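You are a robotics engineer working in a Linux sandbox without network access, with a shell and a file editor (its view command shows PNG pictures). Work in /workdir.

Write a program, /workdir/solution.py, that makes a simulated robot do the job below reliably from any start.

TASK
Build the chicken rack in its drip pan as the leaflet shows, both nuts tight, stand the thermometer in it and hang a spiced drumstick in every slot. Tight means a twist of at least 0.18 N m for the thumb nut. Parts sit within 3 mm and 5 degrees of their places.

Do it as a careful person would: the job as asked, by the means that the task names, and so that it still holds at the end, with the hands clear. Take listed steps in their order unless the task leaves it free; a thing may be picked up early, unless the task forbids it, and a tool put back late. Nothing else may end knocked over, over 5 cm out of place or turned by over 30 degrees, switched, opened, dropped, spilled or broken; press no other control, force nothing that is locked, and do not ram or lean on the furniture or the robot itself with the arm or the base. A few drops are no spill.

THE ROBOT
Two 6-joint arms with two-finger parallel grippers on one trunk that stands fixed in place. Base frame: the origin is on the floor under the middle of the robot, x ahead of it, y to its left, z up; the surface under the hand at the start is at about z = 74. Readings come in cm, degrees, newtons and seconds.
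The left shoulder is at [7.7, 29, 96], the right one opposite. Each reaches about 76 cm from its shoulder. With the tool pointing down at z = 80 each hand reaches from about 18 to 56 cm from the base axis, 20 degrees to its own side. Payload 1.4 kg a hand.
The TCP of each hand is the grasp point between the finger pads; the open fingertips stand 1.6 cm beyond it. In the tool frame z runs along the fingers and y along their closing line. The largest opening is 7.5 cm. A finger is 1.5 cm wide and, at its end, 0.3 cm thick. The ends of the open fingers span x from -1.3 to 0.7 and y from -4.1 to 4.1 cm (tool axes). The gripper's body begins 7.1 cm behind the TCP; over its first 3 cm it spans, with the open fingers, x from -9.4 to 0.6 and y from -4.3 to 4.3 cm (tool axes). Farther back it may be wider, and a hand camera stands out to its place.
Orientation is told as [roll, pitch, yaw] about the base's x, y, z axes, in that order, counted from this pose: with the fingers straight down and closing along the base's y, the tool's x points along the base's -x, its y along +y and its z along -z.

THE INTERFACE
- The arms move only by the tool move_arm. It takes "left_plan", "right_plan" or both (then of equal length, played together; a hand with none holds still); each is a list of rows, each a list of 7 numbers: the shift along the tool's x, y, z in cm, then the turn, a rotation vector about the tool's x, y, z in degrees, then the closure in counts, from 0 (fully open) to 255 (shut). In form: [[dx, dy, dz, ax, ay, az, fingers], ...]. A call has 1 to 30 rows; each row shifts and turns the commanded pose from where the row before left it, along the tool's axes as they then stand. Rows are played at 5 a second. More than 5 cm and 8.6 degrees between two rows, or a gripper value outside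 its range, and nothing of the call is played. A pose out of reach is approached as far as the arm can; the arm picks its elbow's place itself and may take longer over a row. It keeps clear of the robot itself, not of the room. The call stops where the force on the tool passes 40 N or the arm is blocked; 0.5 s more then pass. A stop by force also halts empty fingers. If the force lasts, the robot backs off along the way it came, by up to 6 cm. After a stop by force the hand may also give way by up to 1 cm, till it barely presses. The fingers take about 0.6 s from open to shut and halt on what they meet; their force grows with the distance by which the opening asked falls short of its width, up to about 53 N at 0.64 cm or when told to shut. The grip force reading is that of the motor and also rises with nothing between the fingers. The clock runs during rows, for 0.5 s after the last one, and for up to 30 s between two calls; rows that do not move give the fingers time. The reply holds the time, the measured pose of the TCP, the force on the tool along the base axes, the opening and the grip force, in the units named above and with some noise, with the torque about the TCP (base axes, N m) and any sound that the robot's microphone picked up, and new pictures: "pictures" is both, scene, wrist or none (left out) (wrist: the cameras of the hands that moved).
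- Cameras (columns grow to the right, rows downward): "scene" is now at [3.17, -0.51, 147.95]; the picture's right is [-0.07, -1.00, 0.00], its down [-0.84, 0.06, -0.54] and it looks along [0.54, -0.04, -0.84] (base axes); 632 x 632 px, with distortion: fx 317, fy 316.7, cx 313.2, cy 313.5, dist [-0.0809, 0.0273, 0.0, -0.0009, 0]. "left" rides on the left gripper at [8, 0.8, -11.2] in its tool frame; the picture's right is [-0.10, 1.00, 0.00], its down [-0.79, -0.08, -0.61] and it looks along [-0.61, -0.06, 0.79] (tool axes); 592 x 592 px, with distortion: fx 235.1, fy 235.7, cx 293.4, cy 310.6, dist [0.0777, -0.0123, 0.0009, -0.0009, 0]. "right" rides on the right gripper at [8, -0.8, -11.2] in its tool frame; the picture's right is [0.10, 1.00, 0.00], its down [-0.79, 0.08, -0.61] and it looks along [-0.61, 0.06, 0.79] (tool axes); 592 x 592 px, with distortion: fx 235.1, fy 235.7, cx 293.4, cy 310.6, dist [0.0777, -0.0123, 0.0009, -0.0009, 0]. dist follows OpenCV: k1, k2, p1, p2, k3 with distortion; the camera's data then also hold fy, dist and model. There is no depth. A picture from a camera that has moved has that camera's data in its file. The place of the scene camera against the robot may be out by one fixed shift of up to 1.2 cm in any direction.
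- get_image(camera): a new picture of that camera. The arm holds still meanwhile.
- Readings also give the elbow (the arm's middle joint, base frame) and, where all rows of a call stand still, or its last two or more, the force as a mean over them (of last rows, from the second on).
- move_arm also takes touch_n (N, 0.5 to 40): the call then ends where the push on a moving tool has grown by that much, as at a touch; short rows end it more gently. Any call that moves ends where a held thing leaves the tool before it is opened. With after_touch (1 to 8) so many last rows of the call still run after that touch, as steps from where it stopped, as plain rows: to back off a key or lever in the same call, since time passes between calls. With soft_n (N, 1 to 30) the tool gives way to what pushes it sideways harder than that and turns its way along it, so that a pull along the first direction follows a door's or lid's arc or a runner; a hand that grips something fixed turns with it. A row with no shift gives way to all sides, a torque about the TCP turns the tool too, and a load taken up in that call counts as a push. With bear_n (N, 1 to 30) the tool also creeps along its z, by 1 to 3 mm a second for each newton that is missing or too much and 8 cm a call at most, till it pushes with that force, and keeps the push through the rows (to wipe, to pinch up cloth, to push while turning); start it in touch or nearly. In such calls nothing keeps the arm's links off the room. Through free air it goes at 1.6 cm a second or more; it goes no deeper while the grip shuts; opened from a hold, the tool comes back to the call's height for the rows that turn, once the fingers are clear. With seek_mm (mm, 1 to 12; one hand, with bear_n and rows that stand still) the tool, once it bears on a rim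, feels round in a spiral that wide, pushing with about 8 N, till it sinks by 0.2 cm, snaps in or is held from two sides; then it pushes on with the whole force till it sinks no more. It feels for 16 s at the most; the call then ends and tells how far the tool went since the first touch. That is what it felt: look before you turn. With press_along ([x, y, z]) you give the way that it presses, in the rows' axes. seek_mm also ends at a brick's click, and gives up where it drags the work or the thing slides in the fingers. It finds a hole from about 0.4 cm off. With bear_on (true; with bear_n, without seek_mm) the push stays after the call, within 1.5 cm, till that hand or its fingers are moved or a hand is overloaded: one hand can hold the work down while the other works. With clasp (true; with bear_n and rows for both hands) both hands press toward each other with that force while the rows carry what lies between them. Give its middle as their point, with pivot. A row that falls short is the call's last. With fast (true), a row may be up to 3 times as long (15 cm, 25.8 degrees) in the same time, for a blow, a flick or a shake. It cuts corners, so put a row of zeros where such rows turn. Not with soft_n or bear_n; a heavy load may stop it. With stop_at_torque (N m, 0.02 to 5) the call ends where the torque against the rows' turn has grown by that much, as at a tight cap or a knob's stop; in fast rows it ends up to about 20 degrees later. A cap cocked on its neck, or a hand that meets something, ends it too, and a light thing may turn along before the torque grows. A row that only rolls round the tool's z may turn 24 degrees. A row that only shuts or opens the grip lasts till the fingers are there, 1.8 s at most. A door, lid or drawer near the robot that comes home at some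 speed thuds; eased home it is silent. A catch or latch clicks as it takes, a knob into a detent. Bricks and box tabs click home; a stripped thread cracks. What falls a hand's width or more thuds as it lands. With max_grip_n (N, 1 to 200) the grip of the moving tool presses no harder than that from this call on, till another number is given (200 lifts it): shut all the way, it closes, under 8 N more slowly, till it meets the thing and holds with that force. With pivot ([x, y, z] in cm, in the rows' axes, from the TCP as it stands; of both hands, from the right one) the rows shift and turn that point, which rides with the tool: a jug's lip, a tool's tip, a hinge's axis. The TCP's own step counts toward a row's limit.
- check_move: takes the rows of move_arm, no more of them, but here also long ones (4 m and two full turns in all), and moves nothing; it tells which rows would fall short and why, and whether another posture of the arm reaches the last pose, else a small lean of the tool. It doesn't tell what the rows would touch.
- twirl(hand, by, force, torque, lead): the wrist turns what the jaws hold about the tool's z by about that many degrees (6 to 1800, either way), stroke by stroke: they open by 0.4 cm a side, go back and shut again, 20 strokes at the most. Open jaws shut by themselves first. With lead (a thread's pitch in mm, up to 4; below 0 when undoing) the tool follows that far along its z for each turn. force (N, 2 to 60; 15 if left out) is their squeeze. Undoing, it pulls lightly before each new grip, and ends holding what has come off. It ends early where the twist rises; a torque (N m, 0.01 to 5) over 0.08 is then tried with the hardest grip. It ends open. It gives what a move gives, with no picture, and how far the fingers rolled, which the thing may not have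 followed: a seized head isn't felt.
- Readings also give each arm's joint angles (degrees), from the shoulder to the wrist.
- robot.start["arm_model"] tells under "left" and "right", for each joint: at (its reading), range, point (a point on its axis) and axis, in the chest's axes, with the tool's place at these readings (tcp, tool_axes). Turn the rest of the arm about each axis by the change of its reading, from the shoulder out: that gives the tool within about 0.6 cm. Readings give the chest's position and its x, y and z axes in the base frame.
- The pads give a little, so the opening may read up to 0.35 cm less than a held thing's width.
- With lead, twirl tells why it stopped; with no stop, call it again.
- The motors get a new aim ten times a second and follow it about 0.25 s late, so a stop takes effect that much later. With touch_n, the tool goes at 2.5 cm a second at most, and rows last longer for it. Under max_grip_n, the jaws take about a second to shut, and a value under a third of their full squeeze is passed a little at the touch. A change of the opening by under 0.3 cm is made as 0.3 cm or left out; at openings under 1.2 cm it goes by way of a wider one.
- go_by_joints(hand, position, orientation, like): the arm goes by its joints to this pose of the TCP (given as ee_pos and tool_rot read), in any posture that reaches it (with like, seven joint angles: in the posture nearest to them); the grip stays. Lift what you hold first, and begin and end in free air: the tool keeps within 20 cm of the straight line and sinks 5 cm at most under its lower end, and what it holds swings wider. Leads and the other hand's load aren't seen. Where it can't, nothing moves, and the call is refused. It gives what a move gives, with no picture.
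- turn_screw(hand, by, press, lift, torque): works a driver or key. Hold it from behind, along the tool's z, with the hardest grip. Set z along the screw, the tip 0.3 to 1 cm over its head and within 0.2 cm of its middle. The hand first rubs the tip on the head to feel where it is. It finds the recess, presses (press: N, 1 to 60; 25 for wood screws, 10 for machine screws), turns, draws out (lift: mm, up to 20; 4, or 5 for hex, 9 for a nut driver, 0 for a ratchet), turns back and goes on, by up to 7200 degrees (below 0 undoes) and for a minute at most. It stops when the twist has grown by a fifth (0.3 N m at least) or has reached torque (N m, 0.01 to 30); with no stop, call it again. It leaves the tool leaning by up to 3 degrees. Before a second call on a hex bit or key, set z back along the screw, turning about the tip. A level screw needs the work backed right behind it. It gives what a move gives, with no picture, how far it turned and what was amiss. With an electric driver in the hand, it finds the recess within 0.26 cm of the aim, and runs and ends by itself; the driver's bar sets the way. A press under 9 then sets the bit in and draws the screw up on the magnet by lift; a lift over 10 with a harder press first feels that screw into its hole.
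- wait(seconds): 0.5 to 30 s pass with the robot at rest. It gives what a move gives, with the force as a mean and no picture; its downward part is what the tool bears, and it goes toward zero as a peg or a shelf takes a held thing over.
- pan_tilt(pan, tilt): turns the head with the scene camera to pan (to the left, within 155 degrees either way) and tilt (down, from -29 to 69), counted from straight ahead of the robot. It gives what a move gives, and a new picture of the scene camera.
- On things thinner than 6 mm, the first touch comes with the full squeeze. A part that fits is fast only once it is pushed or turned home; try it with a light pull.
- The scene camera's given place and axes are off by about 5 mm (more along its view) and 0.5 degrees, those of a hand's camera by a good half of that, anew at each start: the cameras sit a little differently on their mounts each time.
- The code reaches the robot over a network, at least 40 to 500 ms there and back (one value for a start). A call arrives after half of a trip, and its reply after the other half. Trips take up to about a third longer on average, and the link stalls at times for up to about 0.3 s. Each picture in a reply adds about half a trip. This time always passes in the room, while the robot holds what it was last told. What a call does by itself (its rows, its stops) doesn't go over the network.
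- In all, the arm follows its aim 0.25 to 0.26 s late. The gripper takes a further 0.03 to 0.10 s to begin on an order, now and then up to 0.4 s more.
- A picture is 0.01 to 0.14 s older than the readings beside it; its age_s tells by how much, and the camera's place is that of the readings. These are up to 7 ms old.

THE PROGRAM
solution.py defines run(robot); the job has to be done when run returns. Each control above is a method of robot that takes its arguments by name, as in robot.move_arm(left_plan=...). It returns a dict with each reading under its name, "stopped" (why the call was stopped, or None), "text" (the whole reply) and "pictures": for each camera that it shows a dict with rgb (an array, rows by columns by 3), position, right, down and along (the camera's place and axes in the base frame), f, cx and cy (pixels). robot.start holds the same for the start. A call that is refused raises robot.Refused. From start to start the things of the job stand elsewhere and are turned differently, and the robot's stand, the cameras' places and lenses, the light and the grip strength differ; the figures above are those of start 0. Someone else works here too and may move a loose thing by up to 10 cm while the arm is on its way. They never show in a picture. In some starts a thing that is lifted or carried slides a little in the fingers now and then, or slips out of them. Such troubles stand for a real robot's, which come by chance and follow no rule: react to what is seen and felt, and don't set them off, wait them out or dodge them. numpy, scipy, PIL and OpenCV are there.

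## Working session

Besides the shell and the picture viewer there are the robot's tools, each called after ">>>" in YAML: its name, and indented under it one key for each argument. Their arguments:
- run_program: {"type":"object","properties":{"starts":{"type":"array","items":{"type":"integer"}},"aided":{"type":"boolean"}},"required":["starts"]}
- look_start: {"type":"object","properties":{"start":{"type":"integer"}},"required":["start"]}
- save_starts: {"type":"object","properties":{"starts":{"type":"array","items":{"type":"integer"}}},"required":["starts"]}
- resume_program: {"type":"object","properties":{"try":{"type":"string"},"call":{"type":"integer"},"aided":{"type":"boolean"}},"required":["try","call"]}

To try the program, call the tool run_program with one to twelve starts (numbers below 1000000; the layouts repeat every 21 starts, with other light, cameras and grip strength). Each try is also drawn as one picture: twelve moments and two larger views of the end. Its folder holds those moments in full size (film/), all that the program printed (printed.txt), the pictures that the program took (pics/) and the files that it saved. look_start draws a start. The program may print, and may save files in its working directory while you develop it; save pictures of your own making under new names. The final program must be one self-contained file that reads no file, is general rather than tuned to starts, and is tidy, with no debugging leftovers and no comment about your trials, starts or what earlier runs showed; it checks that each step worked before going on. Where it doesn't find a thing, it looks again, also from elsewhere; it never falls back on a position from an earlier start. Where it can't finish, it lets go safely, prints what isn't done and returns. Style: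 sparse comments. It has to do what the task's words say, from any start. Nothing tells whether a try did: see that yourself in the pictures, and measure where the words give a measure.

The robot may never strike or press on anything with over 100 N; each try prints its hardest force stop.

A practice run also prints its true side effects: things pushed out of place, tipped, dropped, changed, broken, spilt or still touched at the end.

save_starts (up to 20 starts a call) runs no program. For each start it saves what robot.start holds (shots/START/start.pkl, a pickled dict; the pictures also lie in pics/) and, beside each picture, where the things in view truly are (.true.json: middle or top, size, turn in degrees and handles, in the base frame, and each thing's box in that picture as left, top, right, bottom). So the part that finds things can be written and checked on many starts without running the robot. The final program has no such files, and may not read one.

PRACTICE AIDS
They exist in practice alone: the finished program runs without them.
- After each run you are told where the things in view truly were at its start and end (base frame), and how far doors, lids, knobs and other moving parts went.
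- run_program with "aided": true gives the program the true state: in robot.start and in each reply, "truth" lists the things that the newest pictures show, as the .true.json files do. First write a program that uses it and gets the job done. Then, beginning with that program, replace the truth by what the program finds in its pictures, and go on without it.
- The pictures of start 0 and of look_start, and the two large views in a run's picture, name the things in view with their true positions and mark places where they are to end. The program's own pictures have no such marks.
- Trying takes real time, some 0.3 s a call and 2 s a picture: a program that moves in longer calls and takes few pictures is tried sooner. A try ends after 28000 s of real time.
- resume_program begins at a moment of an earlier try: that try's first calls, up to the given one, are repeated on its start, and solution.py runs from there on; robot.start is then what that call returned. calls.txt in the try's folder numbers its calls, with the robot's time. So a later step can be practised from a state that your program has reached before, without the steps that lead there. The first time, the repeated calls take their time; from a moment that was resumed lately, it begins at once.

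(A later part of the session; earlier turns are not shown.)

```bash
cd /workdir && ls -la . src x v runs && wc -l src/* x/* && cat mk.sh
```

```text
.:
total 132
drwxr-xr-x  9 agent agent  4096 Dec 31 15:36 .
drwxr-xr-x 22 root  root   4096 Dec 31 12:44 ..
-rw-r--r--  1 agent agent   375 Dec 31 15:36 ed.py
-rwxr-xr-x  1 agent agent   227 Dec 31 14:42 mk.sh
drwxr-xr-x  2 agent agent  4096 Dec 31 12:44 pics
drwxr-xr-x 12 agent agent  4096 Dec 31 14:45 runs
drwxr-xr-x 22 agent agent  4096 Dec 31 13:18 shots
-rw-r--r--  1 agent agent 80849 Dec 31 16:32 solution.py
drwxr-xr-x  2 agent agent  4096 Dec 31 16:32 src
drwxr-xr-x  3 agent agent  4096 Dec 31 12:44 start0
drwxr-xr-x  2 agent agent  4096 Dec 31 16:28 v
drwxr-xr-x  2 agent agent  4096 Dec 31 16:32 x

runs:
total 48
drwxr-xr-x 12 agent agent 4096 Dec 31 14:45 .
drwxr-xr-x  9 agent agent 4096 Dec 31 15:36 ..
drwxr-xr-x  3 agent agent 4096 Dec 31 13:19 002_start1
drwxr-xr-x  4 agent agent 4096 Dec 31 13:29 003_start18
drwxr-xr-x  4 agent agent 4096 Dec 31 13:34 004_start18
drwxr-xr-x  4 agent agent 4096 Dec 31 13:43 005_start18
drwxr-xr-x  4 agent agent 4096 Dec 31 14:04 006_start8
drwxr-xr-x  4 agent agent 4096 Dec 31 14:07 007_start10
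drwxr-xr-x  4 agent agent 4096 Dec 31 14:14 008_start10
drwxr-xr-x  4 agent agent 4096 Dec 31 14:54 009_start18
drwxr-xr-x  4 agent agent 4096 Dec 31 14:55 009_start39
drwxr-xr-x  4 agent agent 4096 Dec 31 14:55 009_start60

src:
total 108
drwxr-xr-x 2 agent agent  4096 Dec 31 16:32 .
drwxr-xr-x 9 agent agent  4096 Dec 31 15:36 ..
-rw-r--r-- 1 agent agent  1996 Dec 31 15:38 a_geom.py
-rw-r--r-- 1 agent agent  6636 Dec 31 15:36 b_shape.py
-rw-r--r-- 1 agent agent  3780 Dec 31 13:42 base0.py
-rw-r--r-- 1 agent agent  6020 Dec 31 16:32 c_parts.py
-rw-r--r-- 1 agent agent  5016 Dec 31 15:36 d_arm.py
-rw-r--r-- 1 agent agent  6120 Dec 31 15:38 e_vision.py
-rw-r--r-- 1 agent agent 17323 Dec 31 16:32 f_world.py
-rw-r--r-- 1 agent agent  9564 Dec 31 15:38 g_find.py
-rw-r--r-- 1 agent agent  9509 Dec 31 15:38 h_motion.py
-rw-r--r-- 1 agent agent  4515 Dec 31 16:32 i_grasp.py
-rw-r--r-- 1 agent agent  7066 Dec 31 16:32 j_work.py

v:
total 11432
drwxr-xr-x 2 agent agent    4096 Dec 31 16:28 .
drwxr-xr-x 9 agent agent    4096 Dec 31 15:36 ..
-rw-r--r-- 1 agent agent  893204 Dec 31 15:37 a.png
-rw-r--r-- 1 agent agent 2014012 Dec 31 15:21 a0.png
-rw-r--r-- 1 agent agent  137291 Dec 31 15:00 cal.pkl
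-rw-r--r-- 1 agent agent     721 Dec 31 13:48 crops.py
-rw-r--r-- 1 agent agent    1784 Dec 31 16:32 fake.py
-rw-r--r-- 1 agent agent     845 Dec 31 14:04 hyst.py
-rw-r--r-- 1 agent agent     485 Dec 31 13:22 lay.py
-rw-r--r-- 1 agent agent    2258 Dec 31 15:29 lib.py
-rw-r--r-- 1 agent agent 4245815 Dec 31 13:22 m0.png
-rw-r--r-- 1 agent agent 4190698 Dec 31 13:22 m1.png
-rw-r--r-- 1 agent agent    2402 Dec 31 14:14 m_fing.py
-rw-r--r-- 1 agent agent     888 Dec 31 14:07 m_grip.py
-rw-r--r-- 1 agent agent     834 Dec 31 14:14 m_grip2.py
-rw-r--r-- 1 agent agent    1362 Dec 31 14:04 m_pan.py
-rw-r--r-- 1 agent agent    1398 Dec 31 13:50 m_rail.py
-rw-r--r-- 1 agent agent    1899 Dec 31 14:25 m_room.py
-rw-r--r-- 1 agent agent    3489 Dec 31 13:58 m_up.py
-rw-r--r-- 1 agent agent     749 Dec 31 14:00 m_up2.py
-rw-r--r-- 1 agent agent    7975 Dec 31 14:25 meas.py
-rw-r--r-- 1 agent agent    1047 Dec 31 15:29 mkworlds.py
-rw-r--r-- 1 agent agent     838 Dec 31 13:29 mont.py
-rw-r--r-- 1 agent agent    5654 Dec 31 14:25 old_shape.py
-rwxr-xr-x 1 agent agent     143 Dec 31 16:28 py
-rw-r--r-- 1 agent agent    1408 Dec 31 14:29 t1.py
-rw-r--r-- 1 agent agent     559 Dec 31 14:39 t2.py
-rw-r--r-- 1 agent agent     641 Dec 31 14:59 t3.py
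-rw-r--r-- 1 agent agent     728 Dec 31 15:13 t4.py
-rw-r--r-- 1 agent agent     472 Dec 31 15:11 t5.py
-rw-r--r-- 1 agent agent    2072 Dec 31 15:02 t6.py
-rw-r--r-- 1 agent agent    1253 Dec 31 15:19 t7.py
-rw-r--r-- 1 agent agent    1754 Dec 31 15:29 t8.py
-rw-r--r-- 1 agent agent    1479 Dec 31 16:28 t9.py
-rw-r--r-- 1 agent agent    3068 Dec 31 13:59 up.pkl
-rw-r--r-- 1 agent agent   36982 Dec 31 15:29 w0.pkl
-rw-r--r-- 1 agent agent   36982 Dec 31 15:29 w1.pkl

x:
total 24
drwxr-xr-x 2 agent agent 4096 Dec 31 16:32 .
drwxr-xr-x 9 agent agent 4096 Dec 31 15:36 ..
-rw-r--r-- 1 agent agent 1517 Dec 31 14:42 cal.py
-rw-r--r-- 1 agent agent 4230 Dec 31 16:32 dev.py
-rw-r--r-- 1 agent agent 2854 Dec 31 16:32 e1.py
   90 src/a_geom.py
  144 src/b_shape.py
   78 src/base0.py
  167 src/c_parts.py
  112 src/d_arm.py
  115 src/e_vision.py
  378 src/f_world.py
  168 src/g_find.py
  200 src/h_motion.py
   84 src/i_grasp.py
  147 src/j_work.py
   25 x/cal.py
   67 x/dev.py
   58 x/e1.py
 1833 total
#!/bin/bash
# mk.sh [extra files]: builds solution.py from src/[a-z]_*.py plus optional experiment files
cd /workdir; cat src/[a-z]_*.py "$@" > solution.py; python -c "import ast;ast.parse(open('/workdir/solution.py').read())"
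```

```bash
cd /workdir && cat src/a_geom.py src/b_shape.py src/c_parts.py src/d_arm.py src/e_vision.py
```

```text
import collections
import copy
import functools
import math

import cv2
import numpy as np
from scipy.linalg import block_diag
from scipy.spatial import ConvexHull
from scipy.spatial.distance import cdist

TABLE = 74.0
HANDS = ('left', 'right')
SIDE = {'left': 1, 'right': -1}
X, Y, Z = np.eye(3)
DOWN = np.diag([-1.0, 1.0, -1.0])


# ---------------------------------------------------------------- geometry (cm, degrees)

def norm(v):
    return float(np.linalg.norm(v))


def unit(v):
    v = np.asarray(v, float)
    return v / (np.linalg.norm(v, axis=-1, keepdims=True) + 1e-12)


def rotation(k, a):
    i, j, a = (k + 1) % 3, (k + 2) % 3, np.radians(a)
    R = np.zeros(np.shape(a) + (3, 3))
    R[..., k, k] = 1
    R[..., i, i] = R[..., j, j] = np.cos(a)
    R[..., j, i] = np.sin(a)
    R[..., i, j] = -R[..., j, i]
    return R


Rx, Ry, Rz = (functools.partial(rotation, k) for k in range(3))


def turn(v):
    return cv2.Rodrigues(np.radians(np.asarray(v, float)))[0]


def turn_of(R):
    return np.degrees(cv2.Rodrigues(np.ascontiguousarray(R[:3, :3]))[0].ravel())


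def pose(p=(0, 0, 0), R=None):
    T = np.eye(4)
    T[:3, 3] = p
    if R is not None:
        T[:3, :3] = R
    return T


def inv(T):
    return pose(-T[:3, :3].T @ T[:3, 3], T[:3, :3].T)


def apply(T, P):
    return np.asarray(P, float) @ T[:3, :3].T + T[:3, 3]


def shifted(T, v):
    return pose(T[:3, 3] + v, T[:3, :3])


def between(A, B, t):
    return pose(A[:3, 3] + t * (B[:3, 3] - A[:3, 3]), turn(t * turn_of(B[:3, :3] @ A[:3, :3].T)) @ A[:3, :3])


def gap(A, B, point=(0, 0, 0)):
    """The shift of a point and the turn, in base axes, that lead from one pose to another."""
    return np.r_[apply(B, point) - apply(A, point), turn_of(B[:3, :3] @ A[:3, :3].T)]


def heading(v):
    return math.degrees(math.atan2(v[1], v[0]))


def wrap(a, period=360.0):
    return (a + period / 2) % period - period / 2


def angle(u, v):
    return math.degrees(math.acos(np.clip(unit(u) @ unit(v), -1, 1)))


# ---------------------------------------------------------------- shapes

ANY, DARK, ORANGE, METAL, BRIGHT = range(5)
RIM, FACE = range(2)


class Shape:
    """Edges that show in a picture, convex solids that hide them or can be hit, and balls that can hit."""

    def __init__(self, step=0.4, rough=0.015):
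        self.step = step
        self.rough = rough
        self.edges = np.zeros((0, 14))
        self.smooth = np.zeros((0, 6))
        self.solids = []
        self.balls = np.zeros((0, 4))
        self.extent, self.low, self.high = 0.0, np.zeros(3), np.zeros(3)

    def solid(self, points):
        points = np.asarray(points, float)
        planes = np.unique(ConvexHull(points).equations.round(5), axis=0)
        middle = (points.min(0) + points.max(0)) / 2
        self.solids.append((planes, middle, np.linalg.norm(points - middle, axis=1).max(), points))
        self.extent = max(self.extent, np.linalg.norm(points, axis=1).max())
        self.low, self.high = np.minimum(self.low, points.min(0)), np.maximum(self.high, points.max(0))

    def edge(self, a, b, n1, n2, look, shows):
        """An edge between two faces; it shows on the RIM of the body, or when the second FACE does."""
        a, b = np.asarray(a, float), np.asarray(b, float)
        n = max(1, round(norm(b - a) / self.step))
        t = (np.arange(n)[:, None] + 0.5) / n
        rest = np.r_[(b - a) / n, n1, n2, look, shows]
        self.edges = np.vstack([self.edges, np.c_[a + t * (b - a), np.tile(rest, (n, 1))]])

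    def face(self, outline, z, up, look, shows=FACE):
        """A level face whose outline runs anticlockwise."""
        P = np.c_[np.asarray(outline, float), np.full(len(outline), z)]
        for a, b in zip(P, np.roll(P, -1, 0)):
            self.edge(a, b, unit(np.cross(b - a, Z)), up * Z, look, shows)

    def corners(self, outline, z0, z1, look):
        P = np.c_[np.asarray(outline, float), np.zeros(len(outline))]
        N = unit(np.cross(np.roll(P, -1, 0) - P, Z))
        for i, p in enumerate(P):
            self.edge(p + z0 * Z, p + z1 * Z, N[i - 1], N[i], look, RIM)

    def block(self, x0, x1, y0, y1, z0, z1):
        self.solid([(x, y, z) for x in (x0, x1) for y in (y0, y1) for z in (z0, z1)])

    def plate(self, x0, x1, y0, y1, z0, z1, look=METAL):
        """A box whose sides mirror the ground, so that only its level faces show."""
        self.face(rectangle(x0, x1, y0, y1), z1, 1, look)
        self.face(rectangle(x0, x1, y0, y1), z0, -1, look)
        self.block(x0, x1, y0, y1, z0, z1)

    def box(self, x0, x1, y0, y1, z0, z1, look):
        self.face(rectangle(x0, x1, y0, y1), z1, 1, look, RIM)
        self.face(rectangle(x0, x1, y0, y1), z0, -1, look, RIM)
        self.corners(rectangle(x0, x1, y0, y1), z0, z1, look)
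        self.block(x0, x1, y0, y1, z0, z1)

    def ring(self, x, r, z, out, up, look, shows=FACE):
        n = max(14, round(6.3 * r / self.step))
        u = circle(n)
        rest = np.tile(np.r_[up * Z, look, shows], (n, 1))
        self.edges = np.vstack([self.edges, np.c_[x * X + r * u + z * Z, np.cross(Z, u) * 6.3 * r / n, out * u, rest]])

    def lathe(self, profile, look):
        """A smooth surface about the z axis, from (radius, z) pairs with z rising."""
        p = np.asarray(profile, float)
        d = np.diff(p, axis=0)
        rows = np.c_[(p[1:] + p[:-1]) / 2, unit(d)[:, ::-1] * [1, -1], np.hypot(*d.T), np.full(len(d), look)]
        self.smooth = np.vstack([self.smooth, rows])

    def round_solid(self, profile, sides=12):
        self.solid(np.vstack([r * circle(sides) + z * Z for r, z in profile]))

    def cylinder(self, r, z0, z1, look, shows=FACE):
        self.ring(0, r, z1, 1, 1, look, shows)
        self.ring(0, r, z0, 1, -1, look, shows)
        self.lathe([(r, z) for z in np.linspace(z0, z1, 2 + round((z1 - z0) / 0.3))], look)
        self.round_solid([(r, z0), (r, z1)])

    def beads(self, a, b, count, r):
        self.balls = np.vstack([self.balls, np.c_[np.linspace(a, b, count), np.full(count, r)]])

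    def outline(self, eye):
        """Edge points that face the eye: place, piece of edge, outward direction, look."""
        E = self.edges
        ray = unit(eye - E[:, :3])
        a, b = (ray * E[:, 6:9]).sum(1), (ray * E[:, 9:12]).sum(1)
        rim = a * b < 0
        keep = np.where(E[:, 13] == FACE, b > 0.04, rim)
        rows = [np.c_[E[:, :6], E[:, 6:9] + rim[:, None] * E[:, 9:12], E[:, 12]][keep]]
        r, z, nr, nz, length, look = self.smooth.T
        c = (nr * r + nz * (z - eye[2])) / (nr * math.hypot(eye[0], eye[1]) + 1e-9)
        for sign in (1, -1) if len(r) else ():
            t = math.atan2(eye[1], eye[0]) + sign * np.arccos(np.clip(c, -1, 1))
            u = np.c_[np.cos(t), np.sin(t), 0 * t]
            P = r[:, None] * u + np.outer(z, Z)
            N = nr[:, None] * u + np.outer(nz, Z)
            rows.append(np.c_[P, unit(np.cross(N, eye - P)) * length[:, None], N, look][abs(c) < 1])
        return np.vstack(rows)

    def hides(self, eye, P, grow=-0.015):
        D = P - eye
        length = np.linalg.norm(D, axis=1)
        hidden = np.zeros(len(P), bool)
        for planes, middle, radius, _ in self.solids:
            t = np.clip(D @ (middle - eye) / length ** 2, 0, 1)
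            near = np.flatnonzero(~hidden & (np.linalg.norm(eye + t[:, None] * D - middle, axis=1) < radius + grow))
            if len(near):
                gap = planes[:, :3] @ eye + planes[:, 3] - grow
                rate = D[near] @ planes[:, :3].T + 1e-12
                t = -gap / rate
                enter = np.where(rate < 0, t, 0).max(1)
                leave = np.where(rate > 0, t, 1).min(1)
                hidden[near] = np.minimum(leave, 1) > np.maximum(enter, 0)
        return hidden

    def distance(self, P, within=5.0):
        best = np.zeros(len(P)) + within
        close = np.flatnonzero(np.maximum(self.low - P, P - self.high).max(1) < best)
        for planes, middle, radius, _ in self.solids if len(close) else ():
            near = close[np.linalg.norm(P[close] - middle, axis=1) < radius + best[close]]
            if len(near):
                best[near] = np.minimum(best[near], (P[near] @ planes[:, :3].T + planes[:, 3]).max(1))
        return best


def circle(n):
    t = (np.arange(n) + 0.5) * 2 * math.pi / n
    return np.c_[np.cos(t), np.sin(t), np.zeros(n)]


def rectangle(x0, x1, y0, y1):
    x0, x1, y0, y1 = *sorted((x0, x1)), *sorted((y0, y1))
    return [(x0, y0), (x1, y0), (x1, y1), (x0, y1)]


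def arc(x, y, r, a0, a1, n=3):
    return [(x + r * math.cos(a), y + r * math.sin(a)) for a in np.radians(np.linspace(a0, a1, n + 1))]


# ---------------------------------------------------------------- the parts

SPAN = 13.4
FLOOR = 0.35
FOOT = 1.2
SHOULDER = 14.8
STUD_TOP = 16.4
PLATE = 0.3
SLOTS = [4.6 * k for k in range(-2, 3)]
SLOT_END = 2.5
BOARD = 0.6
KNOB = 4.95
DRUM_PROFILE = np.array([
    (0, 0), (.73, .12), (1.2, .45), (1.63, 1), (1.87, 1.8), (1.92, 2.8), (1.88, 4), (1.67, 5), (1.32, 6), (.99, 7),
    (.69, 8), (.62, 8.8), (.62, 9.6), (.68, 10.15), (1.02, 10.3), (1.13, 10.6), (1.05, 11), (.7, 11.35), (0, 11.5),
]) - [0, 5.75]


def mirrored(half):
    return half + [(-x, -y) for x, y in half]


def pan_shape():
    s = Shape()
    s.face(mirrored(arc(14.85, 6.85, 1.15, 0, 90) + arc(-14.85, 6.85, 1.15, 90, 180)), 1.9, 1, METAL)
    s.block(-15.8, 15.8, -7.8, 7.8, 0, FLOOR - 0.05)
    for a in (1, -1):
        s.block(a * 15.6, a * 15.9, -7.3, 7.3, 0, 1.93)
        s.block(-15.3, 15.3, a * 7.6, a * 7.9, 0, 1.93)
        for b in (1, -1):
            s.box(a * SPAN - 1.8, a * SPAN + 1.8, b * 5.08, b * 5.44, FLOOR, 1.0, DARK)
            for c in (1, -1):
                s.box(a * SPAN + c * 1.48, a * SPAN + c * 1.82, b * 1.48, b * 5.42, FLOOR, 1.0, DARK)
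    inside = s.distance(s.edges[:, :3] + 0.1 * s.edges[:, 6:9] - 0.1 * s.edges[:, 11:12] * Z) < 0
    by_wall = (s.edges[:, 12] == DARK) & (abs(s.edges[:, 0]) > SPAN + 1.75)
    s.edges = s.edges[~inside & ~by_wall]
    return s


def upright_shape():
    s = Shape(0.3)
    s.plate(-1.4, 1.4, -5, 5, 0, FOOT)
    s.plate(-1.1, 1.1, -2, 2, SHOULDER - 0.4, SHOULDER)
    s.corners(rectangle(-0.5, 0.5, -1.1, 1.1), 2.2, SHOULDER - 0.4, METAL)
    s.block(-0.5, 0.5, -1.1, 1.1, FOOT, SHOULDER - 0.4)
    s.cylinder(0.25, SHOULDER, STUD_TOP, ANY)
    s.beads((0, 0, 15.2), (0, 0, 16.1), 2, 0.3)
    for a in (1, -1):
        for b in (1, -1):
            s.plate(a * 0.5, a * 1.4, b * 0.7, b * 1.1, FOOT, 2.2, ANY)
        s.beads((a * 0.85, -4.5, 0.6), (a * 0.85, 4.5, 0.6), 9, 0.6)
        s.beads((0, a * 0.6, 2), (0, a * 0.6, 14), 10, 0.6)
        s.beads((a * 0.8, -1.7, 14.6), (a * 0.8, 1.7, 14.6), 3, 0.3)
    return s


def brace_shape():
    s = Shape(0.3)
    s.plate(-12.85, 12.85, -0.6, 0.6, -0.6, 0.6)
    s.beads((-12.25, 0, 0), (12.25, 0, 0), 25, 0.6)
    return s


def rail_shape():
    s = Shape(0.3)
    half = arc(14.2, 4.2, 0.8, 0, 90)
    for x in SLOTS[::-1]:
        half += [(x + 1.2, 5), (x + 0.79, 4.3)] + arc(x + 0.3, SLOT_END + 0.5, 0.49, 0, -90)
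        half += arc(x - 0.3, SLOT_END + 0.5, 0.49, -90, -180) + [(x - 0.79, 4.3), (x - 1.2, 5)]
    half += arc(-14.2, 4.2, 0.8, 90, 180)
    ends = [-15] + [x + d for x in SLOTS for d in (-0.85, 0.85)] + [15]
    for x0, x1 in zip(ends[::2], ends[1::2]):
        tooth = rectangle(x0, x1, -4.2, 4.2) + rectangle(x0 + 0.7, x1 - 0.7, -5, 5)
        s.solid([(x, y, z) for x, y in tooth for z in (0, PLATE)])
    s.block(-11, 11, -SLOT_END, SLOT_END, 0, PLATE)
    s.cylinder(1.0, PLATE, 2.0, ANY)
    for z, up in ((PLATE, 1), (0, -1)):
        s.face(mirrored(half), z, up, METAL)
        for a in (1, -1):
            s.ring(a * SPAN, 0.35, z, -1, up, METAL)
    for a in (1, -1):
        s.plate(a * 2, a * 10, -0.4, 0.4, PLATE, 1.7, ANY)
    for y in (-4.8, -2.4, 0, 2.4, 4.8):
        s.beads((-14.8, y, 0.2), (14.8, y, 0.2), 16, 0.2)
    return s


def nut_shape():
    s = Shape(0.25)
    s.cylinder(1.5, 0.9, 1.8, DARK, RIM)
    s.cylinder(0.7, 0, 0.9, DARK, RIM)
    s.ring(0, 0.3, 1.8, 1, 1, DARK)
    s.beads((0, 0, 0.6), (0, 0, 0.6), 1, 0.6)
    s.balls = np.vstack([s.balls, np.c_[1.05 * circle(8) + 1.35 * Z, np.full(8, 0.45)]])
    return s


def thermometer_shape():
    s = Shape(0.3)
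    s.cylinder(1.8, 2.95, 4.15, METAL, RIM)
    s.lathe([(0.17, z) for z in np.linspace(-3.7, 2.9, 18)], METAL)
    s.round_solid([(0.15, -4.15), (0.15, 2.95)], 6)
    s.beads((0, 0, -4), (0, 0, 2), 8, 0.17)
    s.balls = np.vstack([s.balls, np.c_[1.2 * circle(8) + 3.55 * Z, np.full(8, 0.6)]])
    return s


def drumstick_shape():
    s = Shape(rough=0.1)
    n = len(DRUM_PROFILE)
    s.lathe(np.c_[tuple(np.interp(np.arange(0, n - 0.9, 0.5), range(n), v) for v in DRUM_PROFILE.T)], ORANGE)
    for part in ([1, 3, 4, 6, 7, 10], [10, 13], [14, 15, 16, 17]):
        s.round_solid(DRUM_PROFILE[part] * [0.9 if len(part) == 2 else 0.97, 1], 8)
    for z, r in ((-3.9, 1.9), (-1.9, 1.9), (0, 1.4), (1.4, 1.0), (2.6, 0.65), (3.7, 0.62)):
        s.beads((0, 0, z), (0, 0, z), 1, r)
    s.balls = np.vstack([s.balls, np.c_[0.65 * circle(6) + 5.0 * Z, np.full(6, 0.5)]])
    return s


def board_shape():
    s = Shape(0.7, 0.04)
    s.plate(-16.75, 16.75, -7, 7, 0, BOARD, BRIGHT)
    return s


def block_shape():
    s = Shape(0.5, 0.03)
    s.face(rectangle(-2.5, 2.5, -2.5, 2.5), 0, -1, ANY, RIM)
    s.corners(rectangle(-2.5, 2.5, -2.5, 2.5), 0, 5.5, ANY)
    s.plate(-2.5, 2.5, -2.5, 2.5, 0, 5.5, BRIGHT)
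    return s


def leaflet_shape():
    s = Shape(1.0, 0.06)
    up, front = Ry(-60) @ X, Ry(-60) @ Z
    a, b = np.array([0, 21, 0.45]), np.array([0, -21, 0.45])
    s.edge(a, b, -up, front, BRIGHT, FACE)
    s.edge(a, a + 30 * up, Y, front, BRIGHT, FACE)
    s.edge(b, b + 30 * up, -Y, front, BRIGHT, FACE)
    s.solid([p + d for p in (a, b) for d in (0 * X, 30 * up, 16 * X)])
    return s


def table_shape():
    """The table top, with the counter that overhangs its far side."""
    s = Shape(1.5, 0.3)
    s.face(rectangle(-35, 35, -52, 52), 0, 1, ANY)
    s.edges = s.edges[(abs(s.edges[:, 0]) < 32) | (abs(s.edges[:, 1]) < 49)]
    s.block(-35, 35, -52, 52, -3, 0)
    s.block(9, 60, -80, 80, 38, 45)
    return s


def stand_shape():
    s = Shape()
    s.block(-15, 15.3, -40.3, 40.3, 70, 91)
    s.block(-4, 3, -4, 4, 90, 135)
    return s


SHAPES = {'pan': pan_shape(), 'upright': upright_shape(), 'brace': brace_shape(), 'rail': rail_shape(),
          'nut': nut_shape(), 'thermometer': thermometer_shape(), 'drumstick': drumstick_shape(),
          'board': board_shape(), 'block': block_shape(), 'leaflet': leaflet_shape(), 'table': table_shape()}
STAND = stand_shape()


# ---------------------------------------------------------------- the arms

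UPPER, FORE, WRIST, BEND = 26.4, 25.22, 7.4, 13.77
TCP = np.array([4.4, 0, 16.65])
LIMITS = np.array([(-110, 110), (-45, 110), (24, 149), (-85, 85), (10, 170), (-115, 115)], float)
OPEN = 7.5
TIP = 1.6


def shoulder(hand):
    return np.array([6, 30 * SIDE[hand], 96.0])


def chain(hand, q):
    """The tool's pose, and a point on each joint's axis with its direction, for one posture or many."""
    s, (q1, q2, q3, q4, q5, q6) = SIDE[hand], np.moveaxis(q, -1, 0)
    A = Rz(-s * q1)
    B = A @ Ry(q2 + q3 + q4 - 180)
    R = B @ Rx(s * (q5 - 90)) @ Rz(s * q6) @ DOWN
    p1 = shoulder(hand) + 0 * A[..., 0]
    p2 = p1 + 2 * A[..., 0]
    p3 = p2 + UPPER * (A @ Ry(q2))[..., 2]
    p4 = p3 + FORE * (A @ Ry(q2 + q3 - BEND))[..., 2]
    p5 = p4 - WRIST * B[..., 2]
    T = np.zeros(R.shape[:-2] + (4, 4))
    T[..., :3, :3], T[..., :3, 3], T[..., 3, 3] = R, p5 + R @ TCP, 1
    axes = [-s * A[..., 2], A[..., 1], A[..., 1], A[..., 1], s * B[..., 0], -s * R[..., 2]]
    return T, np.stack([p1, p2, p3, p4, p5, p5], -2), np.stack(axes, -2)


def forward(hand, q):
    return chain(hand, q)[0]


def inverse(hand, T):
    """The joint angles for one pose or many; beyond reach the elbow comes out straight."""
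    s = SIDE[hand]
    x, y, z = np.moveaxis(T[..., :3, 3] - T[..., :3, :3] @ TCP - shoulder(hand), -1, 0)
    swing = np.arctan2(y, x)
    M = Rz(-np.degrees(swing)) @ T[..., :3, :3] @ DOWN
    a = np.arctan2(M[..., 0, 2], M[..., 2, 2])
    r, z = np.hypot(x, y) - 2 + WRIST * np.sin(a), z + WRIST * np.cos(a)
    elbow = np.arccos(np.clip((r * r + z * z - UPPER ** 2 - FORE ** 2) / (2 * UPPER * FORE), -1, 1))
    lean = np.arctan2(r, z) - np.arctan2(FORE * np.sin(elbow), UPPER + FORE * np.cos(elbow))
    q = [-s * swing, lean, elbow, a - lean - elbow, -s * np.arcsin(np.clip(M[..., 1, 2], -1, 1)),
         s * np.arctan2(M[..., 1, 0], M[..., 1, 1])]
    return np.degrees(np.stack(q, -1)) + [0, 0, BEND, 180 - BEND, 90, 0]


def spare(q):
    return np.minimum(q - LIMITS[:, 0], LIMITS[:, 1] - q)


def jacobian(hand, q, point):
    """Shift of a point on the tool and turn of the tool, in base axes, for a degree of each joint."""
    _, points, axes = chain(hand, q)
    return np.r_[np.radians(np.cross(axes, point - points)).T, axes.T]


def weight_torque(hand, q, load=0.0):
    """What gravity does to each joint, in N m."""
    T, points, axes = chain(hand, q)
    masses = [(1, 1.4, (points[1] + points[2]) / 2), (2, 0.9, (points[2] + points[3]) / 2), (3, 0.45, points[4]),
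              (4, 0.4, points[4]), (5, 0.6, apply(T, [-4.3, 0, -9])), (5, load, T[:3, 3])]
    torque = np.zeros(6)
    for last, mass, at in masses:
        arm = at - points[:last + 1]
        torque[:last + 1] += 0.0981 * mass * (arm[:, 0] * axes[:last + 1, 1] - arm[:, 1] * axes[:last + 1, 0])
    return torque


@functools.lru_cache(maxsize=None)
def gripper_shape(width):
    s = Shape(0.25)
    for a in (1, -1):
        def at(x, y, z):
            return np.array([x, a * (y + width / 2), z])
        s.edge(at(0.567, 0.277, TIP), at(0.615, 0.736, -1.12), a * Y, X, DARK, FACE)
        s.edge(at(0.615, 0.736, -1.12), at(0.648, 2.32, -5), a * Y, X, DARK, FACE)
        s.edge(at(-0.6, -0.03, TIP), at(-5.23, 0.22, -3.72), -a * Y, X, DARK, FACE)
        s.edge(at(0.567, -0.03, TIP), at(0.567, 0.277, TIP), Z, X, DARK, FACE)
        s.solid([at(x, y, TIP) for x in (-0.6, 0.57) for y in (0, 0.28)]
                + [at(x, y, -6) for x in (-7.4, 0.65) for y in (0.3, 2.8)])
        for x, y, z, r in [(0.35, 0.15, 1.35, 0.25), (-0.45, 0.15, 1.35, 0.25), (0.3, 0.25, 0.5, 0.3),
                           (-1.2, 0.25, 0.5, 0.3), (0.25, 0.35, -0.5, 0.35), (-2, 0.35, -0.5, 0.4),
                           (0.1, 0.6, -1.7, 0.5), (-3, 0.6, -1.8, 0.55), (-1.4, 0.6, -1.8, 0.55),
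                           (-0.2, 1, -3.2, 0.8), (-4, 1, -3.3, 0.9), (-0.6, 1.5, -5.2, 1.3), (-3, 1.5, -5.2, 1.3),
                           (-5.6, 1.5, -5.2, 1.3), (-8, 1.4, -6.8, 1.4)]:
            s.beads(at(x, y, z), at(x, y, z), 1, r - 0.35 * (z > -2))
    half = max(4.3, width / 2 + 2.8)
    s.block(-9.4, 0.65, -half, half, -7.2, -5.4)
    s.block(-9.4, 0.4, -4.5, 4.5, -8.7, -7.1)
    s.solid([p + [-4.4, 0, z] for p in 3.1 * circle(10) for z in (-8.5, -20)])
    for x in (-1, -4.4, -7.8):
        s.beads((x, -3, -7.3), (x, 3, -7.3), 3, 1.7)
    s.beads((-4.4, 0, -11), (-4.4, 0, -17), 3, 3.3)
    s.beads((0, 0, -12.1), (6, 0, -12.1), 4, 1.1)
    s.beads((8.7, 0, -12.1), (8.7, 0, -12.1), 1, 2.2)
    return s


ARM_RADII = np.array([4, 4, 4, 4.5, 6.5, 7.5, 6.5, 5.5, 4.5, 4.3, 4, 3.5])


def arm_balls(hand, points, axes):
    t = np.array([[0.2], [0.4], [0.6], [0.8], [1.0]])
    _, top, elbow, wrist, fork, _ = np.split(points, 6, -2)
    out = SIDE[hand] * axes[..., 4:5, :]
    return np.concatenate([top + t * (elbow - top), elbow + t * (wrist - elbow), fork + 5.5 * out,
                           (wrist + fork) / 2 + 3 * out], -2)


# ---------------------------------------------------------------- pictures

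def camera_pose(picture):
    u, _, vt = np.linalg.svd(np.c_[picture['right'], picture['down'], picture['along']])
    return pose(picture['position'], u @ vt)


def ramp(v, low, high):
    return np.clip((v - low) / (high - low), 0, 1)


class View:
    def __init__(self, camera, picture):
        self.camera = camera
        self.told = camera_pose(picture)
        self.f = np.array([picture['f'], picture.get('fy', picture['f'])])
        self.centre = np.array([picture['cx'], picture['cy']])
        self.dist = np.asarray(picture.get('dist', np.zeros(5)), float)
        rgb = np.asarray(picture['rgb'], np.float32)
        self.size = np.array(rgb.shape[1::-1])
        few = rgb[::4, ::4].reshape(-1, 3)
        pale = few[few.min(1) >= np.percentile(few.min(1), 88)]
        white = np.median(pale, axis=0) + 1
        self.rgb = cv2.GaussianBlur(rgb * (white.mean() / white) * min(200 / white.mean(), 1.8), (0, 0), 0.7)
        self.maps = {}
        self.readings = None

    def project(self, P):
        """From the camera's frame to pixels."""
        k1, k2, p1, p2 = self.dist[:4]
        z = np.maximum(P[..., 2], 0.5)
        x, y = np.clip(P[..., 0] / z, -1.6, 1.6), np.clip(P[..., 1] / z, -1.6, 1.6)
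        r = x * x + y * y
        g = 1 + r * (k1 + r * k2) + 2 * (p1 * y + p2 * x)
        return np.stack([x * g + p2 * r, y * g + p1 * r], -1) * self.f + self.centre

    def slope(self, P):
        """Pixels, and how they follow each point's shift."""
        uv = self.project(P)
        return uv, np.stack([self.project(P + 1e-3 * e) - uv for e in (X, Y, Z)], -1) * 1e3

    def inside(self, P, margin=3):
        uv = self.project(P)
        return (P[..., 2] > 2) & (uv >= margin).all(-1) & (uv < self.size - 1 - margin).all(-1)

    def at(self, image, uv):
        ij = np.clip((uv + 0.5).astype(int), 0, self.size - 1)
        return image[ij[..., 1], ij[..., 0]]

    def colour(self, name):
        """How far each pixel has that colour, from 0 to 1."""
        if name not in self.maps:
            r, g, b = np.log(self.rgb + 12).transpose(2, 0, 1)
            light = self.rgb.mean(2)
            warmth = r - b
            around = cv2.GaussianBlur(np.dstack([warmth, g, np.ones_like(g)])[::4, ::4]
                                      * ((warmth > 0.3) & (r - g < 0.42))[::4, ::4, None] + np.float32([6e-4, 4e-3, 1e-3]), (0, 0), 9)
            around = cv2.resize(around[..., :2] / around[..., 2:], tuple(self.size))
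            plain = ramp(warmth / around[..., 0], 0.72, 0.35)
            self.maps.update(grey=plain * ramp(light, 35, 70), black=plain * ramp(light, 140, 70),
                             orange=ramp(r - g, 0.33, 0.45) * ramp(self.rgb[..., 0], 85, 130),
                             pine=(1 - plain) * ramp(g - around[..., 1], 0.05, 0.25) * ramp(r - g, 0.46, 0.38))
            self.maps['laden'] = np.maximum(ramp(self.rgb[..., 0], 90, 135), self.maps['orange'])
        return self.maps[name]

    def edge_field(self, blur):
        """Per pixel: the doubled direction of edges, and the ways in which light and redness grow."""
        if 'edges' not in self.maps:
            def soft(image, floor):
                g = np.dstack([cv2.Sobel(image, -1, 1, 0), cv2.Sobel(image, -1, 0, 1)]) / 8
                size = np.hypot(g[..., 0], g[..., 1])
                return g / (cv2.dilate(size, np.ones((3, 3))) + floor)[..., None]
            logs = np.log(self.rgb + 20)
            light = soft(logs @ np.float32([0.2, 0.3, 0.5]), 0.06)
            red = soft(cv2.GaussianBlur(logs[..., 0] - logs[..., 1], (0, 0), 0.8), 0.04)
            x, y = light[..., 0], light[..., 1]
            self.maps['edges'] = np.dstack([x * x - y * y, 2 * x * y, light * np.hypot(x, y)[..., None], red])
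        if blur not in self.maps:
            self.maps[blur] = cv2.GaussianBlur(self.maps['edges'], (0, 0), blur) * max(1.0, 0.9 * blur)
        return self.maps[blur]

    def find_edges(self, uv, normal, look, reach):
        """The likeliest edge along each outward normal: its offset in pixels, and how clear it is."""
        far = math.ceil(reach.max()) + 1.5
        s = np.arange(-far, far + 0.1, 0.5)
        line = uv[:, None] + s[:, None] * normal[:, None]
        along = (normal[:, ::-1] * [1.3, -1.3])[:, None]
        profile = sum(cv2.remap(self.rgb, (line + k * along).astype(np.float32), None, cv2.INTER_LINEAR,
                                borderMode=cv2.BORDER_REPLICATE) for k in (-1, 0, 1)) / 3
        step = profile[:, 2:] - profile[:, :-2]
        logs = np.log(profile + 12)
        ratio = logs[:, 2:] - logs[:, :-2]
        size, level = np.linalg.norm(step, axis=2) / 1.73, profile[:, 1:-1].mean(2)
        lighter, look, s = step.sum(2) > 0, look[:, None], s[2:-2]
        suits = np.select([look == DARK, look == BRIGHT, look == ORANGE, look == METAL],
                          [lighter * (0.15 + 0.85 * ramp(level - 2 * size, 110, 50)), ~lighter,
                           ramp(ratio[..., 1] - ratio[..., 0], 0.005, 0.04),
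                           0.25 + 0.75 * ramp(ratio[..., 0] - ratio[..., 2], -0.03, 0.03)], 1.0)
        clear = (suits * size / (level + 60))[:, 1:-1] / 0.03
        peak = (size[:, 1:-1] >= size[:, 2:]) & (size[:, 1:-1] > size[:, :-2]) & (abs(s) <= reach[:, None])
        score = peak * clear ** 2 / (1 + clear) ** 1.5 * np.exp(-(s / reach[:, None]) ** 2)
        i, rows = score.argmax(1), np.arange(len(uv))
        a, b, c = size[rows, i], size[rows, i + 1], size[rows, i + 2]
        offset = s[i] + 0.25 * np.clip((a - c) / (a - 2 * b + c - 1e-6), -1, 1)
        return offset, peak[rows, i] * ramp(clear[rows, i], 0.25, 1.2)


def field_weights(normal, look):
    """What to multiply the edge field with, for edges of that look and outward normal."""
    x, y = normal.T
    light = np.select([look == DARK, look == BRIGHT, look == METAL], [0.7, -0.7, -0.3])[:, None]
    red = -1.0 * (look == ORANGE)[:, None]
    return np.c_[np.c_[x * x - y * y, 2 * x * y] * (1 - abs(light) - abs(red)), normal * light, normal * red]
```

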